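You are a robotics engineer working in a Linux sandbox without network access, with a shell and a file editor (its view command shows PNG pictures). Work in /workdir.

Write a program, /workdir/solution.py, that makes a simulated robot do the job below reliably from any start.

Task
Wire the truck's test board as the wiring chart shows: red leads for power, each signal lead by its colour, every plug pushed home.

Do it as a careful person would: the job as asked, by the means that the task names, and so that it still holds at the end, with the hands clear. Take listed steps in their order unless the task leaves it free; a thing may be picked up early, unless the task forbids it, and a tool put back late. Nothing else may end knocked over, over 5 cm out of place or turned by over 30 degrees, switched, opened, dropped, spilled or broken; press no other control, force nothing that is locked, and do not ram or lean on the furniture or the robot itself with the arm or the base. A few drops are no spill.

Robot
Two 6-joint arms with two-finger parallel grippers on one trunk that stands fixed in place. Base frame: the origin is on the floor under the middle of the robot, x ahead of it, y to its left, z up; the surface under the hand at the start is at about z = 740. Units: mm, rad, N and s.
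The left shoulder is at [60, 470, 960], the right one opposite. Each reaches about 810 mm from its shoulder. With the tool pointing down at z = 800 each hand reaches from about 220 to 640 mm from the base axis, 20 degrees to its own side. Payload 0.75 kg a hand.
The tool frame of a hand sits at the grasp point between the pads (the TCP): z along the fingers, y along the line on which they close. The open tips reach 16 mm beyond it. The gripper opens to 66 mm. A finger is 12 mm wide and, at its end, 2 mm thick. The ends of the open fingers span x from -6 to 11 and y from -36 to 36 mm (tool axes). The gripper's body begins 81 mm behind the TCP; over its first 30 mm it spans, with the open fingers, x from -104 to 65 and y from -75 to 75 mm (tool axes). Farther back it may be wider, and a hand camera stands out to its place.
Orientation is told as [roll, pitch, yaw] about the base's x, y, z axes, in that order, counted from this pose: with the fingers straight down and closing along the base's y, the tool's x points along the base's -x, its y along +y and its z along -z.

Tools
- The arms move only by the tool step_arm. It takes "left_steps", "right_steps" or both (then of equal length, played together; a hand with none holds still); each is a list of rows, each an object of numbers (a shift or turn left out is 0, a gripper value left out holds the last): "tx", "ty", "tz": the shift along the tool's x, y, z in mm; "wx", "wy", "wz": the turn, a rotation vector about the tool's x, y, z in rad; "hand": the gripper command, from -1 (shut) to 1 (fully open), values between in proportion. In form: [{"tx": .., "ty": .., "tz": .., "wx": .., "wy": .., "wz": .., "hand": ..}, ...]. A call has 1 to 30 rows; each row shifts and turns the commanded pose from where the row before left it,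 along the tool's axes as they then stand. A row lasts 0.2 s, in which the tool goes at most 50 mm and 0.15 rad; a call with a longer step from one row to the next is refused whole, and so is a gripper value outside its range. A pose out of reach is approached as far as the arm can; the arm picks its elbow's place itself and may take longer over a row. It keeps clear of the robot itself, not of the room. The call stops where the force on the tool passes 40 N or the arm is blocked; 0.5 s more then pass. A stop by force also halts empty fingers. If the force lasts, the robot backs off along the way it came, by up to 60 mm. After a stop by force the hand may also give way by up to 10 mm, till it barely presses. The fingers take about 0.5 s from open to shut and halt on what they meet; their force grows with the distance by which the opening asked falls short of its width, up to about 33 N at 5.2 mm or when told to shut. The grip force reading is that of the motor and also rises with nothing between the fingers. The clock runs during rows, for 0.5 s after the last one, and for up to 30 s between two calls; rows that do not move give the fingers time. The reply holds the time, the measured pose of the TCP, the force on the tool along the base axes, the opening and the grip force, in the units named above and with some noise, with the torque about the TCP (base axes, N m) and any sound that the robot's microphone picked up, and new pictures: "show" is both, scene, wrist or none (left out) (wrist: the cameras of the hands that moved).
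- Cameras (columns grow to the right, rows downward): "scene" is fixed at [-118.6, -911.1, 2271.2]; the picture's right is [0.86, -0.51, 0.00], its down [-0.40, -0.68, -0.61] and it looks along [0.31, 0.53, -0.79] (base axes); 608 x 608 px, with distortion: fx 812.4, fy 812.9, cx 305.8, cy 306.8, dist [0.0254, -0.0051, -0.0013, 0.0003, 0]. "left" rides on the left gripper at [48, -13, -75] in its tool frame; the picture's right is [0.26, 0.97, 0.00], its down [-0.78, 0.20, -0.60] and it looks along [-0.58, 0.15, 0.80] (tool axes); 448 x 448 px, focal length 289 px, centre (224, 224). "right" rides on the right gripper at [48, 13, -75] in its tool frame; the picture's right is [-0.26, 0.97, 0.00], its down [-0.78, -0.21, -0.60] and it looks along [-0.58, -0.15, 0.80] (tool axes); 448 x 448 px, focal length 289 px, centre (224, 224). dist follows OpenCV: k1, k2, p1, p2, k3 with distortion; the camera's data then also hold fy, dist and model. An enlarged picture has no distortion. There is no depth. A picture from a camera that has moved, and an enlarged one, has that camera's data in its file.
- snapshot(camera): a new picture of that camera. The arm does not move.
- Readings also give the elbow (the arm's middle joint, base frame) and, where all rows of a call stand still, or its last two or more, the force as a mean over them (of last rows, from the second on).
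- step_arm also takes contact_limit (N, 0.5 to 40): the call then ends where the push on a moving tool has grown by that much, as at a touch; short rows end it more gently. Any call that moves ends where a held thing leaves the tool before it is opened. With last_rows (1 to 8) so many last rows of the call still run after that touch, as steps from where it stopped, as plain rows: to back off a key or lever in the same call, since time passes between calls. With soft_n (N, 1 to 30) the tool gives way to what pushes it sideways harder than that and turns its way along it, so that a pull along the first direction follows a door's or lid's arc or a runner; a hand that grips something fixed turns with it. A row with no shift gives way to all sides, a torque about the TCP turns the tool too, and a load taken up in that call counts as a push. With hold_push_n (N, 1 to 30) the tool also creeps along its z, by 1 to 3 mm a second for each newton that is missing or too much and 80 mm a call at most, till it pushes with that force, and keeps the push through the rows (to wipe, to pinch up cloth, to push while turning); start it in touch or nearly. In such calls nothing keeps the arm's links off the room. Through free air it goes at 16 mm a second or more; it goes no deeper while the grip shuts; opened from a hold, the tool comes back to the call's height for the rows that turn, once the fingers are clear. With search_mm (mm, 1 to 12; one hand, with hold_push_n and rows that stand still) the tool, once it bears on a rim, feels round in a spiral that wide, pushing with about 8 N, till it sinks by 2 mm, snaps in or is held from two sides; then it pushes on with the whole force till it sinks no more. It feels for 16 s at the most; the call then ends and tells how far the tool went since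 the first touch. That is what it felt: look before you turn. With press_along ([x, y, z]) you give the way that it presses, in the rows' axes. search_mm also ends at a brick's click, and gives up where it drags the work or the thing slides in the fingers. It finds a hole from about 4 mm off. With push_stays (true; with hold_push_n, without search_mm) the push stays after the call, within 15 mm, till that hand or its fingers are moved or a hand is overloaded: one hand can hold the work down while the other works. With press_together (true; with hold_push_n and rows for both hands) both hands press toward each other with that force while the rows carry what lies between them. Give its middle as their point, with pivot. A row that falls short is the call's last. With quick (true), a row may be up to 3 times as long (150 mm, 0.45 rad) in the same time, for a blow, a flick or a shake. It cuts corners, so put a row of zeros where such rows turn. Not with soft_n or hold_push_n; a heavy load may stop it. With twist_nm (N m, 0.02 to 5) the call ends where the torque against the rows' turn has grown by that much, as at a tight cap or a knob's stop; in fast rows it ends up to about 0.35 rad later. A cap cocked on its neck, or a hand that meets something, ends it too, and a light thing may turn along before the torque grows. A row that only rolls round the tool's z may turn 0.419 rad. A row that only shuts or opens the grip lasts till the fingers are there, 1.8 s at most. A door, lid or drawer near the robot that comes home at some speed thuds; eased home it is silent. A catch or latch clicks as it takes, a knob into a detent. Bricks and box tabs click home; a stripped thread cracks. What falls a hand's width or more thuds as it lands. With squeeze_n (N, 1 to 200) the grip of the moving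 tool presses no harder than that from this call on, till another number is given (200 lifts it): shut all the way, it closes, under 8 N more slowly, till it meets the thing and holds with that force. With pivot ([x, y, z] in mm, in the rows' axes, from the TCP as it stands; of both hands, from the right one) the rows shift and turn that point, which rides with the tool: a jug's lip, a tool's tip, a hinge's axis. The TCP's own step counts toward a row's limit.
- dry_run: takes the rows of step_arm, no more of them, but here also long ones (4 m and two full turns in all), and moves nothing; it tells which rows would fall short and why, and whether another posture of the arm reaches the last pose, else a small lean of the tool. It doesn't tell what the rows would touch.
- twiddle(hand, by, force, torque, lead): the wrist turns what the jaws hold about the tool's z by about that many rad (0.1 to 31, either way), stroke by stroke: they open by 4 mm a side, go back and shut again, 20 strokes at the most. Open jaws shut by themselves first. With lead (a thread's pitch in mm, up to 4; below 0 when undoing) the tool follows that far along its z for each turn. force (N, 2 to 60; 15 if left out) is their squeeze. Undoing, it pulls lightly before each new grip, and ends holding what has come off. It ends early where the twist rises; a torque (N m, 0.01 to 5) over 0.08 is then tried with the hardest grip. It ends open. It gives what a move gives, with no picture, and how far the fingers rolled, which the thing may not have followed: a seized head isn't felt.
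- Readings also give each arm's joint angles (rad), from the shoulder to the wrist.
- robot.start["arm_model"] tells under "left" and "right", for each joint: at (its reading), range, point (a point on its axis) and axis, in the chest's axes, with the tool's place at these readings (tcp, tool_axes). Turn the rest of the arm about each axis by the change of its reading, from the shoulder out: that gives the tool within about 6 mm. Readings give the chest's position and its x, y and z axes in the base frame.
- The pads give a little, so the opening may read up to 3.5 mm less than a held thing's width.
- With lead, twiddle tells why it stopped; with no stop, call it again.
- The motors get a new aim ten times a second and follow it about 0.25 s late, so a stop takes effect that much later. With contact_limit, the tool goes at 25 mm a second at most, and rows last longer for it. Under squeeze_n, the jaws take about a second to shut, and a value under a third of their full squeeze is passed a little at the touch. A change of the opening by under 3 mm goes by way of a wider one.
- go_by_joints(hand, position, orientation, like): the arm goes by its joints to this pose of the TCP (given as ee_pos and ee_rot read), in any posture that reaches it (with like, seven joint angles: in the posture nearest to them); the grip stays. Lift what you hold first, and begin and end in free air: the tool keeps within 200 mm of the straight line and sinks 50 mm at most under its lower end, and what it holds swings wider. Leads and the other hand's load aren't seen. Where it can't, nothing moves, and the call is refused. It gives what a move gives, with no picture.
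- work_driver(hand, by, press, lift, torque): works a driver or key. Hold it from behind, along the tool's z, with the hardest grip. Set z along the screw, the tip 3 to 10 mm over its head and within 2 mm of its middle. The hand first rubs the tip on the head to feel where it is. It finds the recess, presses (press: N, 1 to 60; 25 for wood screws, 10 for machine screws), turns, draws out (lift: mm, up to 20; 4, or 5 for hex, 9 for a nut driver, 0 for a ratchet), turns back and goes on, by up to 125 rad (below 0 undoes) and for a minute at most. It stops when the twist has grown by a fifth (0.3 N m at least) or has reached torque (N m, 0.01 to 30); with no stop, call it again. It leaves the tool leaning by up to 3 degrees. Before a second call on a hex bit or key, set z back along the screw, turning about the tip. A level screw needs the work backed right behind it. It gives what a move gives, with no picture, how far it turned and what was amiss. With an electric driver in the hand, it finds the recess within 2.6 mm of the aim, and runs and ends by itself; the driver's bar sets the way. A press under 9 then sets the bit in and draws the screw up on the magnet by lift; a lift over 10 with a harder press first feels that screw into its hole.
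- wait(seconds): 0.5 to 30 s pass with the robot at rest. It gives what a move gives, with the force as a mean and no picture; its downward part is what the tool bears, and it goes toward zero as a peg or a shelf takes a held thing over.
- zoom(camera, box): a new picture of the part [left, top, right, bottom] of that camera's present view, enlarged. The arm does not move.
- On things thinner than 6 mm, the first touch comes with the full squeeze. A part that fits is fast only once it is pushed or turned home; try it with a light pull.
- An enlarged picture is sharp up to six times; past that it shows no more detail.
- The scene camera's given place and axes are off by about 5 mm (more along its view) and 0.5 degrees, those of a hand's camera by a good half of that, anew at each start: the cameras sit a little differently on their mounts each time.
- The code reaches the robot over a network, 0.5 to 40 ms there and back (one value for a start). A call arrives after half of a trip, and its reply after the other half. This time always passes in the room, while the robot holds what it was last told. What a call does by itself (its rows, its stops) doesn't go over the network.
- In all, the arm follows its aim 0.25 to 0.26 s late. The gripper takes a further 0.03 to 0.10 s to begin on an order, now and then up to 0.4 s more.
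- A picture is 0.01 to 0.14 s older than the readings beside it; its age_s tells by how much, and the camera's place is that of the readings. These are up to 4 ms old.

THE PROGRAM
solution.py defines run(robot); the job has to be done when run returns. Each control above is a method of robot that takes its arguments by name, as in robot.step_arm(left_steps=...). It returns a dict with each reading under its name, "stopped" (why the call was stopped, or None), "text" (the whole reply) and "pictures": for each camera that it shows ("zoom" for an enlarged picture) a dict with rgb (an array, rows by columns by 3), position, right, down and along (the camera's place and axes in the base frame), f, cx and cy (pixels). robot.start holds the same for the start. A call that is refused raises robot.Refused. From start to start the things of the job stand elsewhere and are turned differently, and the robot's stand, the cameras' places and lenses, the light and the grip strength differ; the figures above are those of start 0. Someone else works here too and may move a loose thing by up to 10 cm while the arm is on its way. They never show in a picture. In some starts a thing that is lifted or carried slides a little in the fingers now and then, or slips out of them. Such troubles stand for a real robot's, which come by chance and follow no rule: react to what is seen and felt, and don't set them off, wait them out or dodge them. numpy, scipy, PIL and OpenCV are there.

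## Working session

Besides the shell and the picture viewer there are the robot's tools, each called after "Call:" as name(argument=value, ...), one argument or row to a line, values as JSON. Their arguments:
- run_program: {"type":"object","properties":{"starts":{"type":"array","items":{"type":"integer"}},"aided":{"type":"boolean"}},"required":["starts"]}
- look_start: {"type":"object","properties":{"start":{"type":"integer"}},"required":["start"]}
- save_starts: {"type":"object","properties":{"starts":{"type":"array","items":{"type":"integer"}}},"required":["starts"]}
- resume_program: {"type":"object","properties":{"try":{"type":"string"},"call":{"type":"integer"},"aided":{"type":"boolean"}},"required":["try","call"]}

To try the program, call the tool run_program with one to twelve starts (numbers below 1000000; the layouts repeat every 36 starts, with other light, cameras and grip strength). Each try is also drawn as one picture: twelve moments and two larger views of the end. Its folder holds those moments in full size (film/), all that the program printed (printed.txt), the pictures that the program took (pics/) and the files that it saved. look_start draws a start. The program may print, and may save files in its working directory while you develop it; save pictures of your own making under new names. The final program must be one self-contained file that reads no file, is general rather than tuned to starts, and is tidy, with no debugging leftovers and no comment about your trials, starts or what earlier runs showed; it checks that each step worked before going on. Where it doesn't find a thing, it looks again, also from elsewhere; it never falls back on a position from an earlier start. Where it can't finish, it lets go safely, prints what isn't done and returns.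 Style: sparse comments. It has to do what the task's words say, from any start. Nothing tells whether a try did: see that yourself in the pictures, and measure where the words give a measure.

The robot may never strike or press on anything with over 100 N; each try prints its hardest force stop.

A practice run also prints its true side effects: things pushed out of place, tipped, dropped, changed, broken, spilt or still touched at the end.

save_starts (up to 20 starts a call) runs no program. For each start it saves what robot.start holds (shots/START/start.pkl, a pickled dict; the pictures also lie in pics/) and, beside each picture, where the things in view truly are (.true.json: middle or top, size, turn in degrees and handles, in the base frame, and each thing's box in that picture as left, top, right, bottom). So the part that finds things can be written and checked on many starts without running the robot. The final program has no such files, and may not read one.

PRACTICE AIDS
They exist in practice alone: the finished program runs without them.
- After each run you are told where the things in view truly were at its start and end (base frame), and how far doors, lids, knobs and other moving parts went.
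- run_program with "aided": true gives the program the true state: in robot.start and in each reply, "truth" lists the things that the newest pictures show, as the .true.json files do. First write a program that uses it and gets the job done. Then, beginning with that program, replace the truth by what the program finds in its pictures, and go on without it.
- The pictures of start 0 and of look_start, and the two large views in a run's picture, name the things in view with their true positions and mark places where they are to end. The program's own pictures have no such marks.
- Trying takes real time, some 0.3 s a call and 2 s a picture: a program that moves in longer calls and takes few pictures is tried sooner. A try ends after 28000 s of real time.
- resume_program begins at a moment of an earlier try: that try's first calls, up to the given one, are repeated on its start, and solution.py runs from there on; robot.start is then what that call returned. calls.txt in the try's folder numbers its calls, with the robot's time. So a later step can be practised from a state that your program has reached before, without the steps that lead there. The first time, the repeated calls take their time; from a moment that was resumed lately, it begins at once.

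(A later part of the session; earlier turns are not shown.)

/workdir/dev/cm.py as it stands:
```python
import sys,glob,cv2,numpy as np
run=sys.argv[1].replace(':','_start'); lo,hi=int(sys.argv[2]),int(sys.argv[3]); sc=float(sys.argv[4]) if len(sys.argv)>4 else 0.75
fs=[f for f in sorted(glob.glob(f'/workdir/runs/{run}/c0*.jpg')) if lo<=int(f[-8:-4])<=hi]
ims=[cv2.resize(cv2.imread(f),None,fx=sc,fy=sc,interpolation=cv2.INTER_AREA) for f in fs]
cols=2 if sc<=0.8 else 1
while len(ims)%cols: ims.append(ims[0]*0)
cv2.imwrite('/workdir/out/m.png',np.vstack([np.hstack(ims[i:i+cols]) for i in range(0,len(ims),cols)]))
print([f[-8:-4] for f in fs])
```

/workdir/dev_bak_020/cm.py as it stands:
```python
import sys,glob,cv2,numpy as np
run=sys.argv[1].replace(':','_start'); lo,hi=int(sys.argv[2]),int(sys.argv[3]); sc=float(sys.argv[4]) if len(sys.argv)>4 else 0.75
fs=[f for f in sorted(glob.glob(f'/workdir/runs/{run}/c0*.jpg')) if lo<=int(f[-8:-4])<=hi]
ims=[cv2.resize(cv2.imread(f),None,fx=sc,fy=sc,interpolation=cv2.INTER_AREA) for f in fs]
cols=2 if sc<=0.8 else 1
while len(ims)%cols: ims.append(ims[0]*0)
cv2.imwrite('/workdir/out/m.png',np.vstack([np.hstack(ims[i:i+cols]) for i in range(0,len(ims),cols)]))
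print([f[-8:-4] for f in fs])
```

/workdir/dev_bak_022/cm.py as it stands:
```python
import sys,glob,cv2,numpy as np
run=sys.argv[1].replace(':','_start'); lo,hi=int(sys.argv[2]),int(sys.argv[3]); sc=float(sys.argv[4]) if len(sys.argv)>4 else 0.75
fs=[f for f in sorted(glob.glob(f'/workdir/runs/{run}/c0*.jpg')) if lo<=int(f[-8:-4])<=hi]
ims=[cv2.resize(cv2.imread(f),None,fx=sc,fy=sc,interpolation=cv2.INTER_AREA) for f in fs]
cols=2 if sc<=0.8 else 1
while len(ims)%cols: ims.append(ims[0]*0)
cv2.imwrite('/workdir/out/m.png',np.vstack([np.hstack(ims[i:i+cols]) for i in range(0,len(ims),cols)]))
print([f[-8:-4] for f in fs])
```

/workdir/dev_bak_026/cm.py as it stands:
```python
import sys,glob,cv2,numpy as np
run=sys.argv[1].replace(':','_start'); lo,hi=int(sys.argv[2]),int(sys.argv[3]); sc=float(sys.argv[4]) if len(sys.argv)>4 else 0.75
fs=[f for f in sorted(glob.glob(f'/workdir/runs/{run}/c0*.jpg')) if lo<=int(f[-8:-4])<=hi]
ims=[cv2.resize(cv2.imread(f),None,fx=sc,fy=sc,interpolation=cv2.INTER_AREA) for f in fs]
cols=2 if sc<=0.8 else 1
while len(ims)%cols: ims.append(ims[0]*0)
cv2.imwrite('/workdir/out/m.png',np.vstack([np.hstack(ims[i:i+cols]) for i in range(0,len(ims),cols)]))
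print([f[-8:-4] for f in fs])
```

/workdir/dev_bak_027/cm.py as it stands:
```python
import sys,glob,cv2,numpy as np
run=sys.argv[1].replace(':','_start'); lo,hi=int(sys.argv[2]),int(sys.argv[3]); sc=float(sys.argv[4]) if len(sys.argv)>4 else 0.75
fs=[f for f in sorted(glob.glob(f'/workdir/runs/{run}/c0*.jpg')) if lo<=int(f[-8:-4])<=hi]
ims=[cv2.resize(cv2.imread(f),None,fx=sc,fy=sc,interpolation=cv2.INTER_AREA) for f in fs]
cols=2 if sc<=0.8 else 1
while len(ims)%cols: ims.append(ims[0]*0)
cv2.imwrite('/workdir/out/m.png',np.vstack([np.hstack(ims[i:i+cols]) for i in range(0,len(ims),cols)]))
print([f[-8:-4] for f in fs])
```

```bash
cd /workdir; cat dev/p4_job.py; cat dev/dbg.py
```

```text
# ---------------------------------------------------------------- the job

class Hold:
    """A plug in the fingers; `held` is its pose in the tool's frame."""

    def __init__(self, plan, plug, held):
        self.arm, self.grasp, self.slant, self.socket, self.held = plan.arm, plan.grasp, plan.slant, plug.socket, held
        self.colour, self.shape, self.full = plug.colour, plug.shape, plug.shape.tip - plug.shape.shoulder

    def hand(self, depth, off=(0, 0, 0)):
        """The hand's pose with the plug's tip so deep in the socket."""
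        R = self.held[:3, :3]
        unrolled = R @ turn(X * np.arctan2(R[1, 2], R[1, 1])) if self.shape is SIGNAL else R
        plug = shifted(seat(self.shape, self.socket, depth, self.slant), off)
        return plug @ inverse(pose(unrolled, self.held[:3, 3]))

    def tip(self):
        return apply(self.arm.tool() @ self.held, self.shape.tip * X) - socket_y(self.socket) * Y

    def refit(self, view):
        """Measures the plug anew, since it may have slid or tipped in the fingers; returns how well it fits."""
        tool = view.cam @ inverse(self.arm.mount)
        guess = tool @ self.held  #D
        M, share = seek_plug(view, self.colour, tool @ self.held, (1.5, 0.5, 1.5, 0.15, 0.08, 0.02), (5, 0, 4, 0, 0.25, 0))
        dump(view, 'held', plugs=[(self.colour, M)], guess=guess)  #D
        change = gap(inverse(tool) @ M, self.held)  #D
        note(' held %.2f' % share, (inverse(tool) @ M)[:3, 3], change[:3], np.degrees(change[3:]), self.arm.width)  #D
        if share > 0.45:
            self.held = inverse(tool) @ M
        return share

    def sight(self, view, socket=None):
        view.cover(apply(view.cam @ inverse(self.arm.mount) @ self.held, np.vstack(self.shape.solids)))
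        return self.arm.calibration.sight(view, socket)

    def face(self, first):
        """Looks at plug and socket, from a little aside so that the hole shows between the fingers."""
        arm = self.arm
        for more, lower in ((0, 0), (-2, 3), (2, 1.5)):
            eye, aside = (self.hand(-12) @ arm.mount)[:3, 3], 0.4 * abs(arm.mount[1, 3]) - 0.6 + more
            off = (0, -arm.side * aside, min(12 * eye[2] / (-12 - eye[0]) - 7, 0) - lower)
            if not arm.go(self.hand(-17, off), self.hand(-12, off), speed=12, exact=True) or not self.shape.fills(arm.width):
                note(' DROPPED', arm.width)  #D
                return False
            if first or lower:
                self.sight(arm.look())
            view = arm.look_at(seat(self.shape, self.socket, 2)[:3, 3], 190)
            self.refit(view)
            if self.sight(view, self.socket):
                break
            note(' NOHOLE')  #D
        note(' front', self.tip(), 'crowd %.1f' % crowding(self.hand(self.full), self.shape.width))  #D
        return crowding(self.hand(self.full), self.shape.width) + arm.strain(self.hand(0)) < np.inf

    def line_up(self, off):
        """Brings the tip just before the hole, with every joint already moving the way that it will go on."""
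        arm = self.arm
        near, inside = (arm.joints_for(self.hand(depth, off)) for depth in (-4, 2))
        run_up = near - np.where(inside > near, 0.008, -0.008)
        for k in range(3):
            done = arm.go(self.hand(-8, off), run_up, near, self.hand(-2.5, off), speed=6, exact=True, again=k > 0)
            note(' pre', self.tip() - off)  #D
            miss = np.linalg.norm((self.tip() - off)[1:])
            if not done or not 0.7 + 0.3 * k < miss < 8:
                break
        return done and miss < 8

    def push(self, off):
        """Pushes ever harder unless the tip glances off; tells whether the plug snapped home."""
        arm, point, entry = self.arm, apply(self.held, self.shape.tip * X), None
        arm.heard = arm.heard.replace('snap', '')
        for force in (0, 5, 9, 12, 15, 18, 21):
            depth, *across = self.tip() - off
            inside = depth > self.full / 3.8
            if np.linalg.norm(across) > (5 if inside else 3) or depth > self.full + 4:
                break
            if force > self.shape.entry and not inside:
                break
            done = arm.press(self.hand(max(depth, 0) + 2, off), point, force * X)
            note(' push' if force else ' try', force, self.tip(), arm.force, arm.heard)  #D
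            if entry is None and self.tip()[0] > 2.5:
                entry = np.clip(self.tip() * (0, 1, 1), -2, 2)
            if 'snap' in arm.heard:
                arm.press(self.hand(self.full + 1, off), point, 13 * X)
                arm.bias += 0.4 * ((off if entry is None else entry) - arm.bias)
                note(' firm', self.tip(), arm.force, np.degrees(gap(arm.tool(), self.hand(self.full))[3:]), 'bias', arm.bias)  #D
                return True
            if not done:
                break
        return False

    def insert(self, socket, refusals):
        """Carries the plug to its socket and tries the hole, first where it is seen and then round about."""
        arm, self.socket = self.arm, socket
        if not arm.go(raised(arm.tool()), raised(self.hand(-30)), self.hand(-22), speed=35):
            return False
        angles = np.array([0, 1, 0.5, 1.5]) * np.pi + refusals * np.pi / 4
        for k, off in enumerate([np.zeros(3)] * 2 + [1.4 * (np.cos(angle) * Y + np.sin(angle) * Z) for angle in angles]):
            if not self.face(k == 0) or not self.line_up(arm.bias + off):
                note(' ODD')  #D
                return False
            if self.push(arm.bias + off):
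                return True
            dump(arm.look_at(seat(self.shape, self.socket, 0)[:3, 3], 190), 'stuck', plugs=[(self.colour, arm.tool() @ self.held)])  #D
            arm.relax()
            arm.go(shifted(arm.tool(), -(self.tip()[0] + 14) * X), speed=8)
        return False


class Job:
    def __init__(self, robot):
        self.calibration = Calibration()
        self.arms = [Arm(robot, name, self.calibration) for name in ('left', 'right')]
        self.planner = Planner(self.arms)
        self.home, self.chart = self.planner.home, self.planner.chart
        self.tried, self.parked, self.proud = set(), set(), set()
        self.pushed = collections.Counter()

    def rise(self, arm, *targets, **options):
        """Lifts the empty hand clear and takes it on; tells whether it got there."""
        for _ in range(3):
            if arm.go(raised(arm.tool(), 70), *targets, **options):
                return True
            arm.go(shifted(arm.tool(), np.array([-15, 0, 15])), speed=10)
        return False

    def park(self, arm):
        aside = hand_at(np.array([-240, arm.side * 400, 230]), 0, 0)
        if arm not in self.parked and self.rise(arm, aside, opening=OPENING):
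            self.parked.add(arm)
        return arm in self.parked

    def make_room(self, arm):
        if not all(self.park(other) for other in self.arms if other is not arm):
            raise Stuck('An arm is held fast.')
        self.parked.discard(arm)

    def let_go(self, arm, opening):
        arm.relax()
        arm.grip(opening)
        arm.go(backed(arm.tool(), 40), speed=20)

    # -- looking

    def find_board(self):
        for arm in self.arms:
            arm.mount, arm.blur = study_fingers(arm.look([60, 100, 388, 428]))
            note('blur %.2f' % arm.blur)  #D
        for x, y, lean in ((-170, 150, 0.25), (-120, 200, 0.25), (-230, 120, 0.3)):
            seen = []
            for arm in self.arms:
                arm.go(hand_at(np.array([x, arm.side * y, 210]), -0.26 * arm.side, lean), exact=True)
                view = arm.look()
                seen.append(self.calibration.sight(view) and self.calibration.sight(arm.look([112, 112, 336, 336])))
                table = patch((-210, -10), view.cam[1, 3] + np.array([-200, 200]), 4) + TABLE * Z
                white = np.nanmedian(sample(view.masked(view.rgb), view.project(table)), 0)
                arm.cast = white / white.mean()
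            if all(seen):
                return
        raise Stuck('The board was not found.')

    def overlook(self, y):
        """Takes a hand to where its camera sees the table around y from high above."""
        options = []
        for arm, lower, aside in itertools.product(self.arms, (0, 25, 50), (0, 25, 50)):
            hand = hand_at(np.array([-320 + lower / 2, y + arm.side * aside, 345 - lower]), -0.26 * arm.side, 0.12)
            options.append((arm.strain(hand) + (lower + abs(aside - 25)) / 20 + 2 * (arm in self.parked), arm, hand))
        _, arm, hand = min(options, key=lambda option: option[0])
        self.make_room(arm)
        self.rise(arm, hand, opening=OPENING, rest=1)
        return arm

    def survey(self, y):
        """Charts the table around y."""
        y = np.clip(y, -355, 355)
        arm = self.overlook(y)
        views = [arm.look([left, 0, left + 244, 244]) for left in ((0, 204) if y > 0 else (204, 0))]
        seen = [view for view in views if self.calibration.sight(view)]
        for view in views:
            view.cam = (seen or views)[-1].cam
        self.chart.enter(*views)
        dump(views[0], 'survey', seen=len(seen), more=[pack(views[1])], home=list(self.home))  #D
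        note('survey %.0f' % y, len(seen))  #D

    def refresh(self, ys):
        """Charts the table anew around these values of y."""
        ys, middles = np.sort(ys), []
        while len(ys):
            near, ys = ys[ys < ys[0] + 260], ys[ys >= ys[0] + 260]
            self.chart.erase(near[0] - 25, near[-1] + 25)
            middles.append((near[0] + near[-1]) / 2)
        for y in middles[::-1 if self.arms[1] in self.parked else 1]:
            self.survey(y)
        self.planner.take_stock()

    def inspect(self, first):
        """Looks at five sockets and notes which hold a plug, and which of those stand proud."""
        sockets, middle = self.tried & set(range(first, first + 5)), socket_y(first + 2)
        if not sockets:
            return
        view = self.overlook(middle).look_at(middle * Y, 130)
        seen = self.calibration.sight(view)
        dump(view, 'seats', plugs=[(COLOUR_AT[k], seat(shape_of(COLOUR_AT[k]), k)) for k in sockets], home=sockets)  #D
        for socket in sockets if seen else ():
            M, share = seating(view, COLOUR_AT[socket], socket)
            plug = self.home.pop(socket, None)
            self.proud.discard(socket)
            if share > (0.22 if plug else 0.55):
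                known, plug = plug is not None, plug or Plug(COLOUR_AT[socket], M)
                plug.pose, plug.socket, self.home[socket] = M, socket, plug
                if not known or M[0, 3] < -plug.shape.shoulder - (0.9 if plug.shape is POWER else 0.4):
                    note('CREPT', socket, known)  #D
                    self.proud.add(socket)
            elif plug:  #D
                note('EMPTY', socket)  #D

    def sweep(self, offset=0):
        """Goes over the whole board and table; tells whether nothing was left to do."""
        for first in (15, 10, 5, 0)[::-1 if self.arms[1] in self.parked else 1]:
            self.inspect(first)
        proud = sorted(socket for socket in self.proud if self.pushed[socket] < 2)
        for socket in proud:
            self.push_home(socket)
        if len(self.home) < len(COLOUR_AT):
            for y in (-350, -120, 120, 350)[::-1 if self.arms[1] in self.parked else 1]:
                self.survey(y + offset)
        self.planner.take_stock()
        return not proud and len(self.home) == len(COLOUR_AT)

    # -- moving a lead by its cable

    def find_cable(self, arm, lead, step):
        """Finds a point of a cable again from close by."""
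        view = arm.look()
        self.calibration.sight(view)
        place, across = lead.path[step], lead.along[step, ::-1] * [1, -1]
        chart, offsets = Chart(place, (40, 40), TABLE + 2).enter(view), np.arange(-12, 12.1, 0.5)
        shares = chart.share(cable_of(lead.colour), lead.path[step - 8:step + 9] + offsets[:, None, None] * across)
        shares = gaussian_filter1d(shares.mean(1), 2) - np.abs(offsets) / 50
        dump(view, 'cable', plugs=[], path=lead.path)  #D
        note(' cable %.2f' % shares.max(), offsets[shares.argmax()])  #D
        return place + offsets[shares.argmax()] * across if shares.max() > 0.2 else None

    def touch_down(self, arm):
        """Lowers the fingers till they bear on the table."""
        for _ in range(9):
            height = apply(arm.tool(), TIPS)[2] - TABLE
            note(' height %.1f' % height, arm.force)  #D
            touches = arm.force[2] > (9 if height > 0.9 else 4)
            if touches or height < -9 or not arm.correct(-np.clip(height + 1.2, 1.8, 3) * Z):
                break

    def shift(self, lead, pinch, spot):
        """Lifts a lead by its cable and lays it down on a spot."""
        arm, place = pinch.arm, lead.path[pinch.step]
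        hand = reaching(arm, upright(place, 0, pinch.yaw))
        self.make_room(arm)
        if not self.rise(arm, shifted(hand, 100 * Z), shifted(hand, 50 * Z), opening=45, exact=True):
            return
        place = self.find_cable(arm, lead, pinch.step)
        if place is None:
            note(' GONE')  #D
            return
        tilt = hand[2, 1]
        hand = shifted(hand, np.r_[place - lead.path[pinch.step] + np.clip(15 * tilt, -3, 3) * hand[:2, 1], 0])
        arm.grip(15)
        arm.go(shifted(hand, 20 * Z), shifted(hand, (3 + 8 * abs(tilt)) * Z), speed=15, exact=True)
        for opening in (6, 0) if abs(tilt) > 0.1 else (0,):
            self.touch_down(arm)
            note(' down', apply(arm.tool(), TIPS) - np.r_[place, TABLE], arm.force, 'tilt %.2f' % tilt)  #D
            arm.grip(opening)
        up, down = carriage(lead, pinch, spot)
        if arm.go(up[0], speed=8) and arm.width < 7:
            note(' pinched', arm.width)  #D
            if arm.go(*up[1:], speed=28) and arm.go(down[0], speed=30, rest=2):
                arm.go(*down[1:], speed=18)
            else:
                arm.go(upright(apply(arm.tool(), TIPS)[:2] - (40, 0), 30, pinch.yaw), speed=15)
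            note(' laid', arm.width)  #D
        else:  #D
            note(' BAD PINCH', arm.width)  #D
        self.let_go(arm, 15)

    # -- plugging in

    def locate(self, arm, plug):
        """Finds a plug again from close by; tells whether it still lies as planned."""
        view = arm.look()
        self.calibration.sight(view)
        found = [plug.pose]
        if plug.socket is None:
            chart = Chart(plug.pose[:2, 3], (65, 65), TABLE + plug.shape.rest).enter(view)
            found = [M for _, M in find_plugs(chart, plug.colour, 0.55) if np.linalg.norm((M - plug.pose)[:2, 3]) < 16]
        if not found:
            dump(view, 'gone', plugs=[(plug.colour, plug.pose)])  #D
            note(' GONE')  #D
            return False
        planned, plug.pose = plug.pose, fit_plug(view, plug.colour, found[0], (3, 3, 0.7, 0.15, 0.1, 0.2))[0]
        dump(view, 'hover', plugs=[(plug.colour, plug.pose)])  #D
        note(' hover', plug.pose[:3, 3], np.degrees(turn_of(plug.pose[:3, :3])))  #D
        return abs(wrap(heading_of(planned) - heading_of(plug.pose))) < 0.5

    def seize(self, plug, plan):
        """Closes the fingers on a plug on the table or in its socket; returns the Hold, or None."""
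        arm, grasp, shape = plan.arm, plan.grasp, plug.shape
        opening = shape.width + 10 + 16 * abs(plan.twist)

        def levelled(M):
            if plug.socket is not None:
                return seat(shape, plug.socket, apply(M, shape.tip * X)[0], plan.slant)
            level = lying(shape, *M[:2, 3], heading_of(M) + plan.twist)
            return shifted(level, np.clip(M[2, 3] - level[2, 3], -2, 4) * Z)

        self.make_room(arm)
        hover = backed(levelled(plug.pose) @ grasp, HOVER)
        if not self.rise(arm, raised(hover, 60), hover, opening=opening, exact=True) or not self.locate(arm, plug):
            return None
        arm.go(backed(levelled(plug.pose) @ grasp, 17), speed=12, exact=True)
        view = arm.look_at(plug.pose[:3, 3], 170)
        found, share = seek_plug(view, plug.colour, plug.pose, (2.5, 2.5, 2, 0.2, 0.1, 0.1), (5, 4, 0, 0, 0, 0))
        dump(view, 'close', plugs=[(plug.colour, found)])  #D
        note(' close %.2f' % share, found[:3, 3], np.degrees(turn_of(found[:3, :3])))  #D
        for rise in (0, 4) if share > 0.3 or plug.socket is not None else ():
            hand = shifted(levelled(found) @ grasp, rise * Z)
            arm.go(hand, speed=5)
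            note(' down', gap(arm.tool(), hand)[:3], arm.force)  #D
            held = inverse(arm.tool()) @ twisted(found, plan.twist)
            arm.grip(0)
            if shape.fills(arm.width):
                R = inverse(grasp)[:3, :3]
                R = turn(Y * turn_of(held[:3, :3] @ R.T)[1]) @ R @ turn(X * np.pi / 6 * (arm.width < 9.8))
                return Hold(plan, plug, pose(R, held[:3, 3] * [1, 0, 1]))
            note(' BAD GRIP', arm.width)  #D
            dump(arm.look(), 'badgrip')  #D
            arm.grip(opening)
        self.let_go(arm, opening)
        return None

    def pick(self, plug, plan):
        """Takes a plug off the table or out of its socket; returns the Hold, or None."""
        hold, arm = self.seize(plug, plan) if plan.arm else None, plan.arm
        if hold is None:
            self.planner.attempt(plug.pose[:2, 3])
            return None
        if plug.socket is None:
            back = np.minimum(-12 * plug.pose[:2, 0], (-8 if plug.pose[0, 3] > -50 else 12, 12))
            arm.go(*[shifted(arm.tool(), np.r_[back, height]) for height in (5, 25)], speed=15)
        else:
            arm.go(shifted(arm.tool(), -35 * X), speed=8)
            self.home.pop(plug.socket)
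            self.proud.discard(plug.socket)
            plug.socket = None
        hold.refit(arm.look_at((arm.tool() @ hold.held)[:3, 3], 190))
        if plug.shape.fills(arm.width):
            return hold
        note(' SLIPPED', arm.width)  #D
        self.planner.attempt(plug.pose[:2, 3])
        self.lay_down(hold, plug.pose if plug.pose[2, 3] < -15 else lying(plug.shape, -70, plug.pose[1, 3], 0))
        return None

    def lay_down(self, hold, place):
        arm, hand = hold.arm, place @ hold.grasp
        hand = shifted(hand, np.clip(place[2, 3] - (hand @ hold.held)[2, 3], 1.5, 8) * Z)
        if arm.width > 0.5:
            arm.go(shifted(arm.tool(), -15 * X * (apply(arm.tool(), TIPS)[0] > -45)), speed=10)
            if arm.go(raised(arm.tool()), raised(hand), shifted(hand, 12 * Z), speed=35, exact=True):
                arm.go(hand, speed=6)
        self.let_go(arm, hold.shape.width + 10)

    def plug_in(self, plug, socket):
        """Tells whether the plug went home; if it did not, it is left on the table."""
        planner, plan, shape = self.planner, self.planner.plan(plug.pose, socket), plug.shape
        note('PLAN', plug.colour, socket, plug.pose[:2, 3], '%.0f deg' % np.degrees(heading_of(plug.pose)), 'cost %.1f' % plan.cost, plan.arm and plan.arm.name, None if plan.arm is None else 'lean %.0f' % np.degrees(np.arccos(-plan.grasp[2, 2])), np.array(plan.slant) * 57, 'twist %.1f' % plan.twist)  #D
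        hold, arm = self.pick(plug, plan), plan.arm
        if hold is None:
            return False
        self.tried.add(socket)
        if hold.insert(socket, sum(k == socket for k, _ in planner.refusals)):
            plug.pose, plug.socket, self.home[socket] = seat(shape, socket), socket, plug
            self.let_go(arm, shape.width + 16)
            dump(arm.look_at(plug.pose[:3, 3], 150), 'home', plugs=[(plug.colour, plug.pose)])  #D
            note('HOME', socket)  #D
            return True
        place = lying(shape, min(plug.pose[0, 3], -70), plug.pose[1, 3], heading_of(plug.pose))
        if arm.width > 2:
            planner.refusals.append((socket, plan.grasp))
            planner.attempt(place[:2, 3])
            arm.trail = Trail()
        self.lay_down(hold, place)
        return False

    def push_home(self, socket):
        note('PLAN push', socket)  #D
        self.pushed[socket] += 1
        hold = self.seize(self.home[socket], self.planner.ways_in(socket)[0])
        if hold:
            hold.push(np.zeros(3))
            self.let_go(hold.arm, hold.shape.width + 16)

    def rearrange(self, goal):
        """Lays the loose end of a half plugged lead better or, failing that, unplugs the other end."""
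        planner, lead = self.planner, goal.lead
        plan, place = goal.plug and planner.restless < 3 and planner.plan_move(goal.plug, goal) or (None, None)
        note('PLAN', 'move' if plan else 'unplug', lead.colour, lead.path[-1], plan and (place[:2, 3], heading_of(place)))  #D
        if plan:
            hold = self.pick(goal.plug, plan)
        else:
            place = lying(lead.shape, -90, socket_y(lead.socket), 0)
            hold = self.pick(lead.plugs[0], planner.ways_in(lead.socket)[0])
            if hold:
                planner.attempt(place[:2, 3])
                planner.attempt(place[:2, 3])
                planner.undone[lead.socket] += 1
                planner.restless = 0
        if hold:
            self.lay_down(hold, place)
        return place[1, 3]

    def advance(self, goal):
        """Takes the next step toward a goal; returns the values of y around which things may have moved."""
        planner = self.planner
        planner.idle += 1
        if not goal.movers:
            if self.plug_in(goal.plug, goal.socket):
                planner.idle = planner.restless = 0
            return np.r_[goal.lead.line[:, 1], socket_y(goal.socket)]
        lead = min(goal.movers, key=lambda lead: (len(lead.riders & goal.movers), lead is goal.lead, lead.line[:, 0].mean()))
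        planner.restless += lead is goal.lead
        if lead.socket is not None:
            return np.r_[lead.line[:, 1], self.rearrange(goal)]
        pinch, spot = planner.plan_shift(lead, goal) or (None, lead.path[-1])
        note('PLAN shift', lead.colour, lead.path[-1], 'for', goal.lead.colour, goal.socket, len(goal.movers), pinch and (pinch.arm.name, int(pinch.step)), 'to', spot)  #D
        planner.attempt(lead.path[pinch.step if pinch else 0])
        if pinch:
            self.shift(lead, pinch, spot)
        return np.r_[lead.line[:, 1], spot[1] - 30, spot[1] + 30, spot[1] - 160 * np.sin(spot[-1]) * bool(pinch)]

    def wire(self):
        self.sweep()
        searches = 0
        for _ in range(140):
            goal = self.planner.choose()
            dump_state(self.planner, goal)  #D
            if goal is None or self.planner.idle > 24:
                searches += 1
                if self.sweep(30 * (searches % 3 - 1)) or searches > 4:
                    return
                continue
            moved = self.advance(goal)
            self.arms[0].robot.save()  #D
            if any('pop' in arm.heard for arm in self.arms):
                self.arms[0].heard = self.arms[1].heard = ''
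                self.sweep()
            elif len(self.home) < len(COLOUR_AT):
                self.refresh(moved)
            else:
                self.planner.take_stock()


class Stuck(Exception):
    pass


def run(robot):
    cv2.setNumThreads(1)
    robot = Rec(robot)  #D
    job = Job(robot)
    robot.job = job  #D
    try:
        job.find_board()
        job.wire()
    except Stuck as trouble:
        print(trouble)
    for arm in job.arms:
        job.park(arm)
    for colour, a, b in WIRING:
        if {a, b} - set(job.home) or {a, b} & job.proud:
            print(f'Not done: the {cable_of(colour)} lead between sockets {a + 1} and {b + 1}, counted from the left.')
    robot.save(True)  #D


# ---- debugging aids
import pickle, time
np.set_printoptions(precision=1, suppress=True, linewidth=200)
_count = [0]; _clock = [0.0]; _notes = open('notes.txt', 'w'); _truth = [None]
Arm.moves = []
def note(*a):
    print('%4.0f v%d' % (_clock[0], _count[0]), *a, file=_notes, flush=True)
def pack(view):
    return dict(png=cv2.imencode('.png', np.uint8(view.raw))[1], blur=view.blur, bits=np.packbits(view.free), f=view.f, centre=view.centre, cam=view.cam, mount=view.mount, cast=view.cast,
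             width=view.width, name=view.arm.name, truth=_truth[0], board=view.arm.calibration.board(), q=view.arm.q, tool=view.arm.tool())
def dump(view, tag, **more):
    _count[0] += 1
    pickle.dump(dict(pack(view), tag=tag, **more), open('v%04d_%s.pkl' % (_count[0], tag), 'wb'))

def chart_picture(planner, goal):
    ch = planner.chart; im = np.clip(np.nan_to_num(ch.even) * 215, 0, 255).astype(np.uint8)[::-1, ::-1].copy()
    px = lambda P: np.round((ch.grid[-1, -1, :2] - np.asarray(P)[..., :2])[..., ::-1]).astype(np.int32)
    for lead in planner.leads:
        c = (255, 0, 255) if goal and lead in goal.movers else (0, 200, 0) if goal and lead is goal.lead else (0, 255, 255)
        for p in px(lead.path[::14]).tolist(): cv2.circle(im, p, 1, c, -1)
        for plug in lead.loose: cv2.line(im, *px(apply(plug.pose, [[18, 0, 0], [30, 0, 0]])).tolist(), c, 2)
        if lead.riders: cv2.putText(im, 'u', px(lead.path[154] - 8).tolist(), 0, .5, (255, 0, 0), 2)
    if goal: cv2.polylines(im, [px(loop_of(goal.socket))], False, (0, 160, 0), 1)
    cv2.putText(im, '%s %.0fs' % (_count[0], _clock[0]), (5, 410), 0, .7, (255, 255, 0), 2)
    return im
def dump_state(planner, goal):
    _count[0] += 1
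    cv2.imwrite('c%04d.jpg' % _count[0], chart_picture(planner, goal)[..., ::-1], [cv2.IMWRITE_JPEG_QUALITY, 92])
    note('leads', ' '.join('%s%s(%.0f,%.0f|%.0f|%s)' % (l.colour[:3], '' if len(l.plugs) == 2 else '1', *l.path[-1], l.cost, ','.join('%.1f/%.0f' % (p.score, p.clutter) for p in l.loose)) for l in planner.leads))
    if goal: note('goal', goal.lead.colour, goal.socket, '%.1f' % goal.cost, [l.colour for l in goal.movers], 'trouble %.1f' % planner.trouble(goal.lead, goal.plug, goal.socket))

class Rec:
    def __init__(self, robot):
        self.robot, self.start, self.Refused, self.log, self.t0 = robot, robot.start, robot.Refused, [], time.time()
    def __getattr__(self, name):
        def call(**kw):
            t = time.time(); r = getattr(self.robot, name)(**kw)
            _clock[0] = r.get('clock', _clock[0]); _truth[0] = r.get('truth', _truth[0])
            if r.get('heard') and r['heard'] != 'snap': note('HEARD', r['heard'])
            self.log.append((name, kw, {k: v for k, v in r.items() if k not in ('pictures', 'text', 'truth')}, time.time() - t))
            return r
        return call
    def save(self, end=False):
        pickle.dump(({k: v for k, v in self.start.items() if k != 'pictures'}, self.log, Arm.moves), open('log.pkl', 'wb'))
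        if not end and _clock[0] > 2600: raise Stuck('dev time cap')
        if end: print('real %.0f s, cpu %.0f s, sim %.0f s, %d calls, home %d' % (time.time() - self.t0, time.process_time(), _clock[0], len(self.log), len(self.job.home)))
```

```bash
cd /workdir; python3 dev/n.py 027 | cut -c1-900
```

```text
== 027_start12
25 v5 yel4 | 64 v12 yel2 | 98 v19 yel1 | 135 v26 yel5 | 169 v33 yel6 | 203 v40 yel8 | 235 v47 S:blu | 267 v50 yel7 | 302 v57 yel9 | 340 v64 S:yel* | 372 v67 yel0 | 406 v74 movyellow --0 !FORCE | 431 v79 movyellow --0 | 457 v84 yel3 | 491 v91 S:pur | 532 v95 S:bla | 575 v99 ora16 | 608 v106 ora19 | 642 v113 blu17 | 673 v120 blu14 | 710 v127 S:gre* | 745 v131 gre15 | 777 v138 gre18 | 811 v145 S:bla | 844 v148 S:pur* | 881 v151 pur11 ok2 | 929 v160 pur12 ok2 | 976 v169 S:bla* | 1007 v172 bla10 | 1042 v179 bla13 | 1086 v189 pus1 --1
== 027_start13
24 v5 S:yel* | 63 v8 S:yel* | 100 v11 yel5 ok2 | 147 v20 yel1 | 186 v27 yel2 | 224 v34 yel4 | 259 v41 yel3 | 291 v48 yel0 | 326 v55 S:bla | 361 v58 gre18 !NOHOLE | 397 v66 gre15 | 428 v73 S:blu | 460 v76 blu14 | 491 v83 blu17 | 526 v90 bla10 | 558 v97 bla13 | 590 v104 S:yel* | 624 v107 yel7 | 661 v114 yel9 ok2 | 708 v123 S:pur | 745 v127 pur12 | 778 v134 pur11 | 815 v141 ora19 | 846 v148 ora16 | 879 v155 S:yel | 911 v158 S:yel* | 944 v161 S:yel* | 974 v164 yel8 ok2 | 1016 v173 yel6 | 1066 v183 pus5 --1
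== 027_start20
25 v5 yel0 | 62 v12 yel3 | 95 v19 S:blu | 136 v23 yel8 | 172 v30 yel6 | 205 v37 yel7 | 240 v44 yel9 | 273 v51 S:pur | 307 v54 S:pur | 338 v57 ora19 | 376 v64 ora16 | 416 v71 S:yel !FORCE | 449 v74 S:yel* | 480 v77 yel4 | 517 v84 yel2 | 553 v91 S:yel* | 584 v94 yel5 | 614 v101 movyellow --0 | 639 v106 yel1 | 670 v113 S:bla | 704 v116 S:blu* | 739 v120 blu17 | 773 v127 blu14 | 806 v134 S:gre | 841 v138 gre15 | 877 v145 gre18 !NOHOLEx2 | 916 v154 S:bla* | 948 v157 bla10 | 985 v164 bla13 | 1021 v171 S:pur* | 1056 v175 pur11 | 1092 v182 pur12 | 1134 v192 pus4 --1
== 027_start21
26 v5 yel3 | 63 v12 S:yel* | 95 v15 yel0 | 128 v22 yel5 | 161 v29 yel1 | 194 v36 yel4 | 233 v43 yel2 | 270 v50 S:yel | 300 v53 S:ora | 337 v56 S:gre | 384 v60 bla10 | 417 v67 bla13 --6 | 530 v84 bla13 | 571 v91 S:pur | 608 v95 pur12 | 642 v102 pur11 | 678 v109 gre18 | 713 v116 gre15 | 750 v123 S:ora* | 784 v126 ora16 | 819 v133 ora19 | 853 v140 S:yel | 885 v143 S:yel | 917 v146 S:yel | 947 v149 S:yel | 982 v152 S:yel | 1016 v155 S:yel | 1051 v158 S:blu | 1093 v162 yel8 | 1128 v169 yel6 | 1163 v176 blu17 | 1197 v183 blu14 | 1233 v190 S:yel* | 1276 v194 yel7 | 1310 v201 yel9
== 027_start22
26 v5 S:pur | 62 v8 ora16 | 97 v15 ora19 | 135 v22 S:yel* | 174 v26 yel9 ok2 | 223 v35 yel7 | 257 v42 yel8 | 293 v49 yel6 | 329 v56 S:yel | 363 v59 S:yel | 394 v62 yel2 | 425 v69 yel4 | 463 v76 yel3 | 495 v83 yel0 | 528 v90 S:yel* | 560 v93 yel5 | 591 v100 yel1 | 626 v107 S:bla | 657 v110 S:bla | 687 v113 S:gre* | 719 v116 gre18 | 753 v123 gre15 | 784 v130 S:blu | 818 v133 S:bla* | 851 v136 bla13 | 881 v143 bla10 | 915 v150 S:blu* | 951 v154 blu17 | 984 v161 blu14 | 1018 v168 S:pur* | 1052 v172 pur12 | 1082 v179 pur11
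== 027_start23
25 v5 yel1 | 62 v12 yel5 | 98 v19 yel3 | 132 v26 yel0 | 172 v33 yel2 | 210 v40 yel4 | 244 v47 S:yel* | 282 v51 yel8 | 314 v58 yel6 | 348 v65 S:pur | 384 v68 ora19 | 418 v75 ora16 | 452 v82 S:bla !REACH | 492 v86 S:bla | 534 v90 gre18 | 568 v97 gre15 | 605 v104 S:yel* | 640 v107 yel9 | 673 v114 yel7 | 706 v121 S:bla | 747 v125 S:blu | 785 v129 S:bla | 817 v132 blu17 | 847 v139 blu14 | 881 v146 S:bla* | 912 v149 bla13 | 942 v156 bla10 --0 | 954 v159 bla10 --0 | 966 v162 movblack --0 | 994 v167 bla10 | 1027 v174 S:pur* | 1062 v178 pur11 | 1094 v185 pur12
== 027_start24
26 v5 yel8 | 66 v12 yel6 | 104 v19 yel7 | 139 v26 yel9 | 177 v33 S:yel* | 209 v36 S:yel* | 244 v40 yel5 | 276 v47 yel1 | 312 v54 yel3 | 343 v61 yel0 | 380 v68 S:yel* | 416 v71 yel2 --3 !ODD | 487 v83 S:bla | 523 v86 S:pur | 557 v89 S:pur | 589 v92 ora19 | 627 v99 ora16 | 658 v106 S:gre* | 690 v109 S:gre* | 722 v112 gre15 | 756 v119 gre18 | 793 v126 S:blu* | 828 v130 blu17 | 862 v137 blu14 | 896 v144 S:bla* | 925 v147 bla10 | 961 v154 bla13 | 997 v161 S:yel* | 1030 v164 yel2 --4 !ODD | 1118 v178 yel4 | 1149 v185 yel2 | 1180 v192 S:pur* | 1217 v196 pur11 | 1250 v203 pur12
== 027_start25
25 v5 yel3 | 61 v12 yel0 | 94 v19 yel2 | 127 v26 yel4 ok2 | 175 v35 S:pur | 212 v38 ora19 | 250 v45 ora16 | 286 v52 S:yel* | 322 v55 yel9 | 355 v62 yel7 ok3 !NOHOLE | 419 v74 S:yel | 454 v77 yel1 | 487 v84 yel5 | 520 v91 S:blu* | 555 v95 S:blu* | 588 v98 blu17 | 627 v105 blu14 | 658 v112 S:gre* | 692 v116 gre15 | 730 v123 gre18 | 765 v130 S:bla* | 794 v133 bla10 | 827 v140 bla13 | 857 v147 S:yel* | 894 v151 S:yel* | 924 v154 yel8 | 966 v161 yel6 | 999 v168 S:pur* | 1035 v172 S:pur* | 1070 v176 pur12 | 1108 v183 pur11
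== 027_start26
25 v5 S:yel* | 59 v8 S:yel* | 92 v11 yel3 | 129 v18 yel0 | 162 v25 yel5 | 194 v32 yel1 | 227 v39 yel2 | 263 v46 yel4 | 299 v53 S:pur | 339 v57 ora19 | 372 v64 ora16 | 404 v71 S:blu | 443 v75 yel6 | 477 v82 yel8 | 512 v89 S:bla | 552 v93 pur12 | 592 v100 S:gre | 623 v103 pur11 | 659 v110 blu17 | 690 v117 blu14 | 726 v124 gre18 | 760 v131 gre15 | 794 v138 S:bla* | 837 v142 bla13 | 867 v149 bla10 | 899 v156 S:yel* | 938 v160 yel7 | 968 v167 yel9
== 027_start27
25 v5 yel8 | 59 v12 yel6 | 92 v19 ora19 | 130 v26 ora16 | 171 v33 S:yel* | 207 v36 S:yel* | 240 v39 S:yel* !REACH | 272 v42 yel9 | 306 v49 yel7 | 342 v56 yel1 | 380 v63 yel5 | 415 v70 yel2 | 446 v77 yel4 | 483 v84 yel3 | 517 v91 yel0 | 553 v98 S:bla | 588 v101 gre18 ok2 | 634 v110 gre15 | 672 v117 S:blu* | 702 v120 blu17 | 740 v127 blu14 | 772 v134 S:bla* | 808 v137 bla10 | 844 v144 bla13 | 881 v151 S:pur* | 918 v155 pur12 | 948 v162 pur11 | 997 v172 pus13 --1
== 027_start28
25 v5 bla13 | 61 v12 bla10 | 95 v19 S:yel* | 132 v23 yel4 | 168 v30 yel2 | 203 v37 yel3 | 241 v44 yel0 | 278 v51 S:pur | 316 v55 pur12 | 348 v62 pur11 | 384 v69 ora19 | 418 v76 ora16 | 450 v83 S:yel | 481 v86 S:blu | 527 v90 blu14 | 566 v97 blu17 | 602 v104 S:yel* | 635 v107 yel7 ok2 | 682 v116 yel9 | 716 v123 S:yel* | 749 v126 yel1 !HEARD pop | 782 v132 EMPTY 4 | 806 v140 yel5 | 839 v147 yel4 --0 | 853 v151 unpyellow --0 !HEARD pop | 901 v163 S:yel* | 936 v166 S:yel | 970 v169 yel6 | 1004 v176 yel8 --0 !BAD GRIP 4.8x2 !HEARD pop | 1028 v182 unpyellow --0 !HEARD pop | 1054 v187 EMPTY 9 | 1076 v194 yel9 | 1111 v201 S:yel | 1147 v205 yel4 | 1178 v212 yel2 ok2 | 1229 v221 S:gre* | 1267 v225 S:gre* | 1296 v228 gre15 | 1332 v235 gre18 | 1364 v242 S:yel* | 1397 v245 yel8 | 1429 v252 yel6
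== 027_start29
26 v5 yel9 | 65 v12 yel7 | 105 v19 S:yel | 138 v22 yel2 | 172 v29 yel4 | 212 v36 yel3 ok2 | 261 v45 yel0 | 297 v52 yel8 | 334 v59 yel6 | 376 v66 yel5 | 413 v73 yel1 | 452 v80 S:pur | 491 v84 S:blu | 527 v88 pur12 | 560 v95 pur11 | 594 v102 S:bla | 631 v106 ora16 | 666 v113 ora19 | 700 v120 gre18 | 731 v127 gre15 | 762 v134 bla13 | 794 v141 bla10 | 827 v148 blu17 | 866 v155 blu14
```

```bash
cd /workdir; python3 dev/n.py 027:21 800 1100 | cut -c1-200 | grep -v "height\|sight" | head -90
```

```text
== 027_start21
819 v133 ora19 | 853 v140 S:yel | 885 v143 S:yel | 917 v146 S:yel | 947 v149 S:yel | 982 v152 S:yel | 1016 v155 S:yel | 1051 v158 S:blu | 1093 v162 yel8 --0
```

```bash
cd /workdir; awk '$1>=845 && $1<=1100' runs/027_start21/notes.txt | grep -v "height\|sight\|survey" | cut -c1-220; python3 dev/cm.py 027:21 139 162 0.5
```

```text
 845 v137  push 12 [14.2 -0.6  2.6] [-14.4  -0.3  -4.9] snap
 846 v137  firm [14.8 -0.3  1.8] [-24.1  -0.2  -1.1] [-0.   0.2 -0.4] bias [ 0.  -0.6  0.3]
 850 v138 HOME 19
 853 v140 leads yel(-129,166|15|1.5/0,1.5/0) yel(-219,-27|13|1.5/1,1.5/0) blu(-60,41|18|1.5/0,1.5/0)
 853 v140 goal yellow 8 22.8 ['yellow', 'blue'] trouble 0.3
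 853 v140  shift cost 10.6
 853 v140 PLAN shift yellow [-219.5  -27. ] for yellow 8 2 ('left', 124) to [-220.   -50.    -1.2]
 863 v141  cable 0.90 0.5
 867 v141  down [-1.   0.2  0.1] [0.7 0.  5.4] tilt 0.00
 869 v141  pinched 2.3
 879 v141  laid 2.3
 885 v143 leads yel(-129,166|14|1.5/0,1.5/0) yel(-194,58|18|1.5/0,1.5/2) blu(-65,81|22|1.5/0,1.5/0)
 885 v143 goal yellow 6 20.5 ['blue', 'yellow'] trouble 0.4
 885 v143  shift cost 10.4
 885 v143 PLAN shift yellow [-194.4   58.2] for yellow 6 2 ('left', 174) to [-220.   -50.    -1.2]
 894 v144  cable 0.90 0.0
 898 v144  down [-0.9  1.8 -0.1] [-0.3  3.   6.6] tilt 0.04
 901 v144  pinched 2.7
 911 v144  laid 2.7
 917 v146 leads yel(-129,166|17|1.5/0,1.5/0) yel(-241,-21|15|1.5/2,1.5/0) blu(-65,81|25|1.5/0,1.5/0)
 917 v146 goal yellow 8 22.8 ['blue', 'yellow'] trouble 0.3
 917 v146  shift cost 9.5
 917 v146 PLAN shift yellow [-241.4  -21.3] for yellow 8 2 ('left', 134) to [-220.   -50.    -1.2]
 924 v147  cable 0.90 -1.0
 929 v147  down [-0.6  0.2 -0.3] [-0.6  0.6  6.5] tilt 0.00
 931 v147  pinched 2.3
 941 v147  laid 2.3
 947 v149 leads yel(-130,166|17|1.5/0,1.5/0) yel(-246,-21|11|1.5/1,1.5/0) blu(-57,40|26|1.5/0,1.5/0)
 947 v149 goal yellow 8 24.8 ['blue', 'yellow'] trouble 0.3
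 947 v149  shift cost 8.5
 947 v149 PLAN shift yellow [-245.9  -21. ] for yellow 8 2 ('left', 154) to [-190.   -30.    -0.9]
 956 v150  cable 0.84 1.5
 960 v150  down [-1.4  1.8  1.4] [-1.3  3.3  9.9] tilt 0.18
 964 v150  down [-1.1  1.1  0.8] [-0.5  3.  10. ] tilt 0.18
 966 v150  pinched 2.7
 976 v150  laid 2.7
 982 v152 leads yel(-129,165|16|1.5/0,1.5/0) yel(-169,32|12|1.5/0,1.5/0) blu(-59,39|19|1.4/0,1.4/0)
 982 v152 goal yellow 8 24.8 ['blue', 'yellow'] trouble 0.3
 982 v152  shift cost 10.2
 982 v152 PLAN shift yellow [-169.3   31.8] for yellow 8 2 ('left', 174) to [-190.   -30.    -0.9]
 993 v153  cable 0.91 0.5
 998 v153  down [-0.7  2.2 -0.4] [-1.3  4.  10.7] tilt 0.00
1000 v153  pinched 2.3
1010 v153  laid 2.3
1016 v155 leads yel(-128,128|14|1.5/0,1.5/0) yel(-232,-17|13|1.5/1,1.5/0) blu(-64,82|24|1.5/0,1.3/0)
1016 v155 goal yellow 6 26.5 ['yellow', 'blue'] trouble 0.4
1016 v155  shift cost 10.7
1016 v155 PLAN shift yellow [-232.1  -17.5] for yellow 6 2 ('right', 224) to [-170.   -10.     0.9]
1028 v156  cable 0.92 0.0
1032 v156  down [ 0.  -1.2 -0.6] [-0.1 -1.3  4.8] tilt -0.04
1035 v156  pinched 2.7
1045 v156  laid 2.7
1051 v158 leads yel(-130,166|13|1.5/0,1.5/0) yel(-206,-175|8|1.5/0,1.5/0) blu(-63,83|15|1.5/0,1.4/0)
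1051 v158 goal yellow 6 10.5 ['blue'] trouble 0.4
1051 v158  shift cost 4.6
1051 v158 PLAN shift blue [-63.5  83. ] for yellow 6 1 ('right', 154) to [-170.  -260.     0.6]
1060 v159  cable 0.81 0.5
1066 v159  down [ 2.  -0.7 -0.1] [-0.9 -2.2  7.9] tilt -0.08
1068 v159  pinched 0.8
1080 v159  laid 0.4
1093 v162 leads yel(-130,165|15|1.5/0,1.4/0) yel(-208,-177|9|1.5/0,1.5/0) blu(-223,-270|53|1.5/0,1.5/0)
1093 v162 goal yellow 8 0.8 [] trouble 0.3
1093 v162 PLAN yellow 8 [-108.  130.] 0 deg cost 0.0 left lean 30 [-0. -0. -0.] twist 0.0
1099 v163  hover [-107.9  128.9  -29.5] [0.1 0.  2.1]
['0140', '0143', '0146', '0149', '0152', '0155', '0158', '0162']
```

View /workdir/out/m.png

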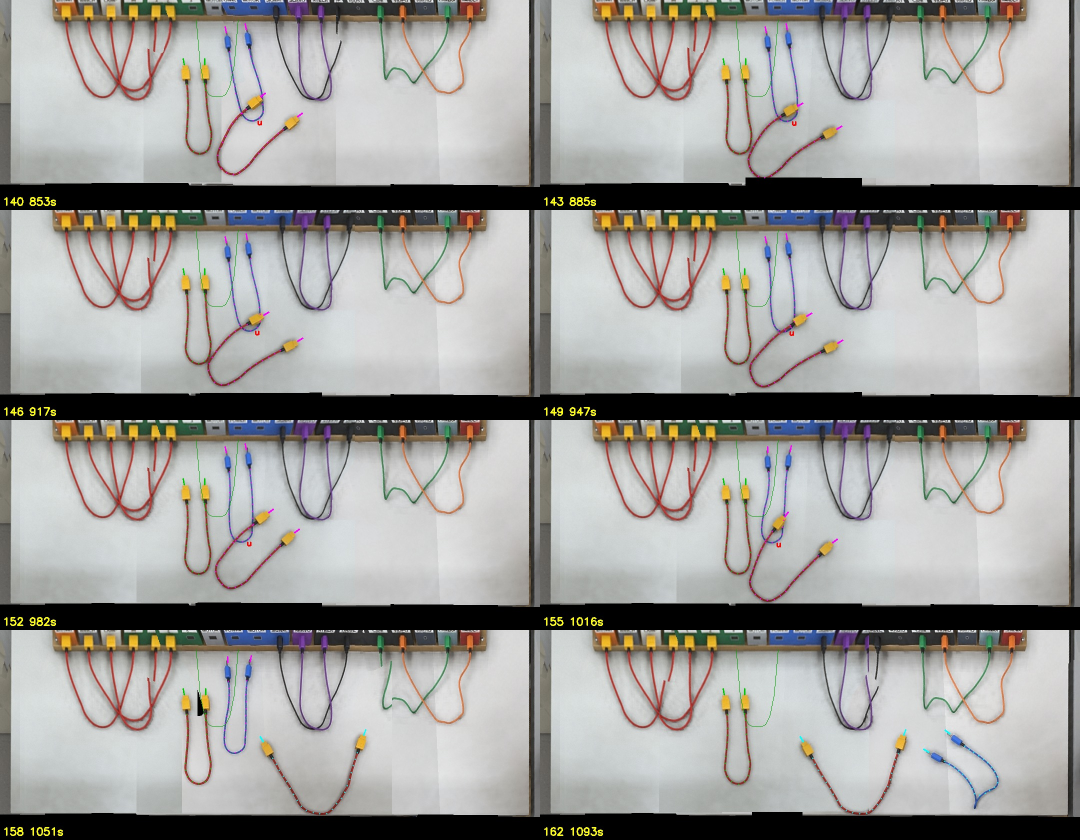

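```bash
cd /workdir; awk '$1>=417 && $1<=568' runs/027_start21/notes.txt | grep -v "height\|survey\|  sight" | cut -c1-170 | head -100
```

```text
 417 v67 leads yel(-129,166|15|1.5/0,1.5/0) yel(-220,-26|12|1.5/1,1.5/1) ora(-128,-454|37|1.5/0,1.5/0) gre(-157,-332|120|1.5/0,1.5/0) blu(-59,40|21|1.5/0,1.5/0) pur(-158,
 417 v67 goal black 13 -199.4 [] trouble 0.3
 417 v67 PLAN black 13 [-154. -216.] -80 deg cost 0.3 right lean 25 [0. 0. 0.] twist -0.0
 426 v68  hover [-155.7 -215.9  -27.8] [  5.2   2.9 -82.1]
 428 v69  close 0.82 [-155.5 -216.1  -28.3] [  4.2   1.7 -82.2]
 430 v69  down [0.6 1.  0.3] [0.3 1.2 1.1]
 432 v70  held 0.68 [ 1.9  0.1 13. ] [-0.2  0.1 -0.4] [ 0.6 -2.   0.2] 10.6
 439 v71  held 0.58 [ 1.4 -0.1 14.7] [-0.5 -0.1  1.7] [-5.4  1.5  2.8] 10.6
 439 v71  front [-8.9  5.5 -1.4] crowd 0.0
 442 v71  pre [-1.9  0.1 -0.7]
 444 v71  pre [-3.1  0.4  1. ]
 447 v71  pre [-3.1 -0.2 -0.9]
 448 v71  try 0 [ 1.5  0.9 -0.3] [-2.8 -2.1  0.8] 
 449 v71  push 5 [ 2.   1.5 -0.1] [-10.8  -3.8  -0.8] 
 450 v71  push 9 [ 2.3  1.5 -0.4] [-17.9  -4.4  -0.2] 
 454 v73  held 0.50 [ 1.5 -0.1 14.7] [ 0.1 -0.   0. ] [1.  1.4 0.1] 10.6
 454 v73  front [-11.2   5.4  -0.6] crowd 0.0
 457 v73  pre [-3.  -0.2  0.2]
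 458 v73  try 0 [ 1.8  0.2 -0.2] [-3.5 -3.1  1. ] 
 459 v73  push 5 [ 2.   0.2 -0.4] [-11.8  -4.1   0.1] 
 460 v73  push 9 [ 2.3  0.1 -0.2] [-17.3  -4.4   1.1] 
 464 v75  held 0.57 [ 1.5 -0.2 15.2] [-0.1 -0.1  0.5] [0.5 1.4 0. ] 10.6
 464 v75  front [-11.4   5.6  -1.8] crowd 0.0
 467 v75  pre [-2.6 -0.1  0.4]
 468 v75  try 0 [ 1.9  0.8 -0.6] [-2.7 -3.   0.2] 
 469 v75  push 5 [ 2.4  0.8 -0.7] [-13.2  -5.1   1.2] 
 470 v75  push 9 [ 2.9  1.4 -1.5] [-19.   -5.1   0.5] 
 474 v77  held 0.61 [ 1.5 -0.5 17. ] [ 0.  -0.3  1.8] [-21.   -0.8  13.1] 9.1
 474 v77  front [-10.4   5.2  -3. ] crowd 0.0
 477 v77  pre [-2.4 -0.8  0.8]
 480 v77  pre [-3.2  0.5 -0.6]
 481 v77  try 0 [ 2.6 -1.4  0.3] [-2.4 -2.2  1.1] 
 482 v77  push 5 [ 3.6 -1.  -0.5] [-13.6  -5.2   3.3] 
 482 v77  push 9 [ 3.8 -0.9 -0.7] [-20.3  -5.7   1.5] 
 483 v77  push 12 [ 3.8 -0.6 -0.8] [-24.8  -6.5   3.7] 
 484 v77  push 15 [ 4.1 -0.6 -1. ] [-29.   -7.7   2.1] 
 485 v77  push 18 [ 4.5 -0.5 -1.2] [-30.1  -8.2  -1.2] 
 486 v77  push 21 [ 5.6 -0.2 -0.6] [-31.2  -7.6  -1.4] 
 491 v79  held 0.67 [ 4.3 -0.6 16.6] [ 2.8 -0.1 -0.4] [ 1.4 -1.4 -0.3] 9.1
 491 v79  front [-14.5   6.   -1.5] crowd 0.0
 494 v79  pre [-2.8 -0.2  0.9]
 497 v79  pre [-2.4  0.9 -0. ]
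 498 v79  try 0 [ 1.7 -1.4  0.7] [-1.5 -2.6  0.2] 
 499 v79  push 5 [ 3.  -1.2  0.9] [-14.3  -5.7   2.1] 
 500 v79  push 9 [ 3.2 -1.1  0.8] [-20.2  -6.7   3.5] 
 504 v81  held 0.70 [ 4.2 -0.6 16.8] [-0.  -0.   0.2] [ 0.3  0.3 -0.1] 9.1
 504 v81  front [-12.1   5.7  -0.8] crowd 0.0
 507 v81  pre [-2.5 -0.7 -0.6]
 510 v81  pre [-3.2  0.3 -0.9]
 511 v81  try 0 [ 2.3 -0.5 -1.2] [-1.3 -2.   0.6] 
 512 v81  push 5 [ 2.9  0.6 -1.4] [-13.1  -5.7   1.4] 
 513 v81  push 9 [ 3.2  0.6 -1.5] [-18.1  -5.3   0.9] 
 530 v84 leads yel(-129,166|15|1.5/0,1.5/0) yel(-179,47|11|1.5/0,1.5/1) ora(-128,-454|37|1.5/0,1.5/0) gre(-157,-333|118|1.5/0,1.5/0) blu(-58,40|22|1.5/0,1.5/0) pur(-181,-
 530 v84 goal black 13 -189.7 [] trouble 7.1
 530 v84 PLAN black 13 [-154. -214.] -90 deg cost 1.1 right lean 20 [0. 0. 0.] twist -0.0
 538 v85  hover [-152.9 -215.7  -27.3] [  3.2   4.2 -87.5]
 540 v86  close 0.89 [-153.2 -216.8  -27.8] [  1.8   3.1 -87.3]
 542 v86  down [ 0.6 -0.2  0.2] [0.9 0.  4.4]
 545 v87  held 0.69 [ 3.3  0.1 11.4] [-0.   0.1 -1.1] [-2.2 -1.3  0.8] 10.6
 551 v88  held 0.64 [ 3.3  0.1 11.2] [ 0.  -0.  -0.2] [-0.8 -1.2  0.9] 10.6
 551 v88  front [-13.6   7.3  -0.5] crowd 0.0
 554 v88  pre [-3.2  0.6 -1. ]
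 557 v88  pre [-2.1 -1.4 -0. ]
 560 v88  pre [-3.   0.4 -0.3]
 561 v88  try 0 [ 2.4 -0.3 -0.2] [-2.1 -3.   0.7] 
 562 v88  push 5 [ 4.7 -0.7 -0.3] [-6.   0.4 -5.1] 
 562 v88  push 9 [10.2 -0.7  1. ] [-10.9  -2.4  -3.6] 
 564 v88  push 12 [14.8 -0.6  1.1] [-15.8  -1.1  -3.3] snap
 564 v88  firm [15.1 -0.4  0.9] [-24.4  -6.2   0.7] [-1.  -0.2  0.8] bias [ 0.  -0.4 -0.2]
 568 v89 HOME 13
```

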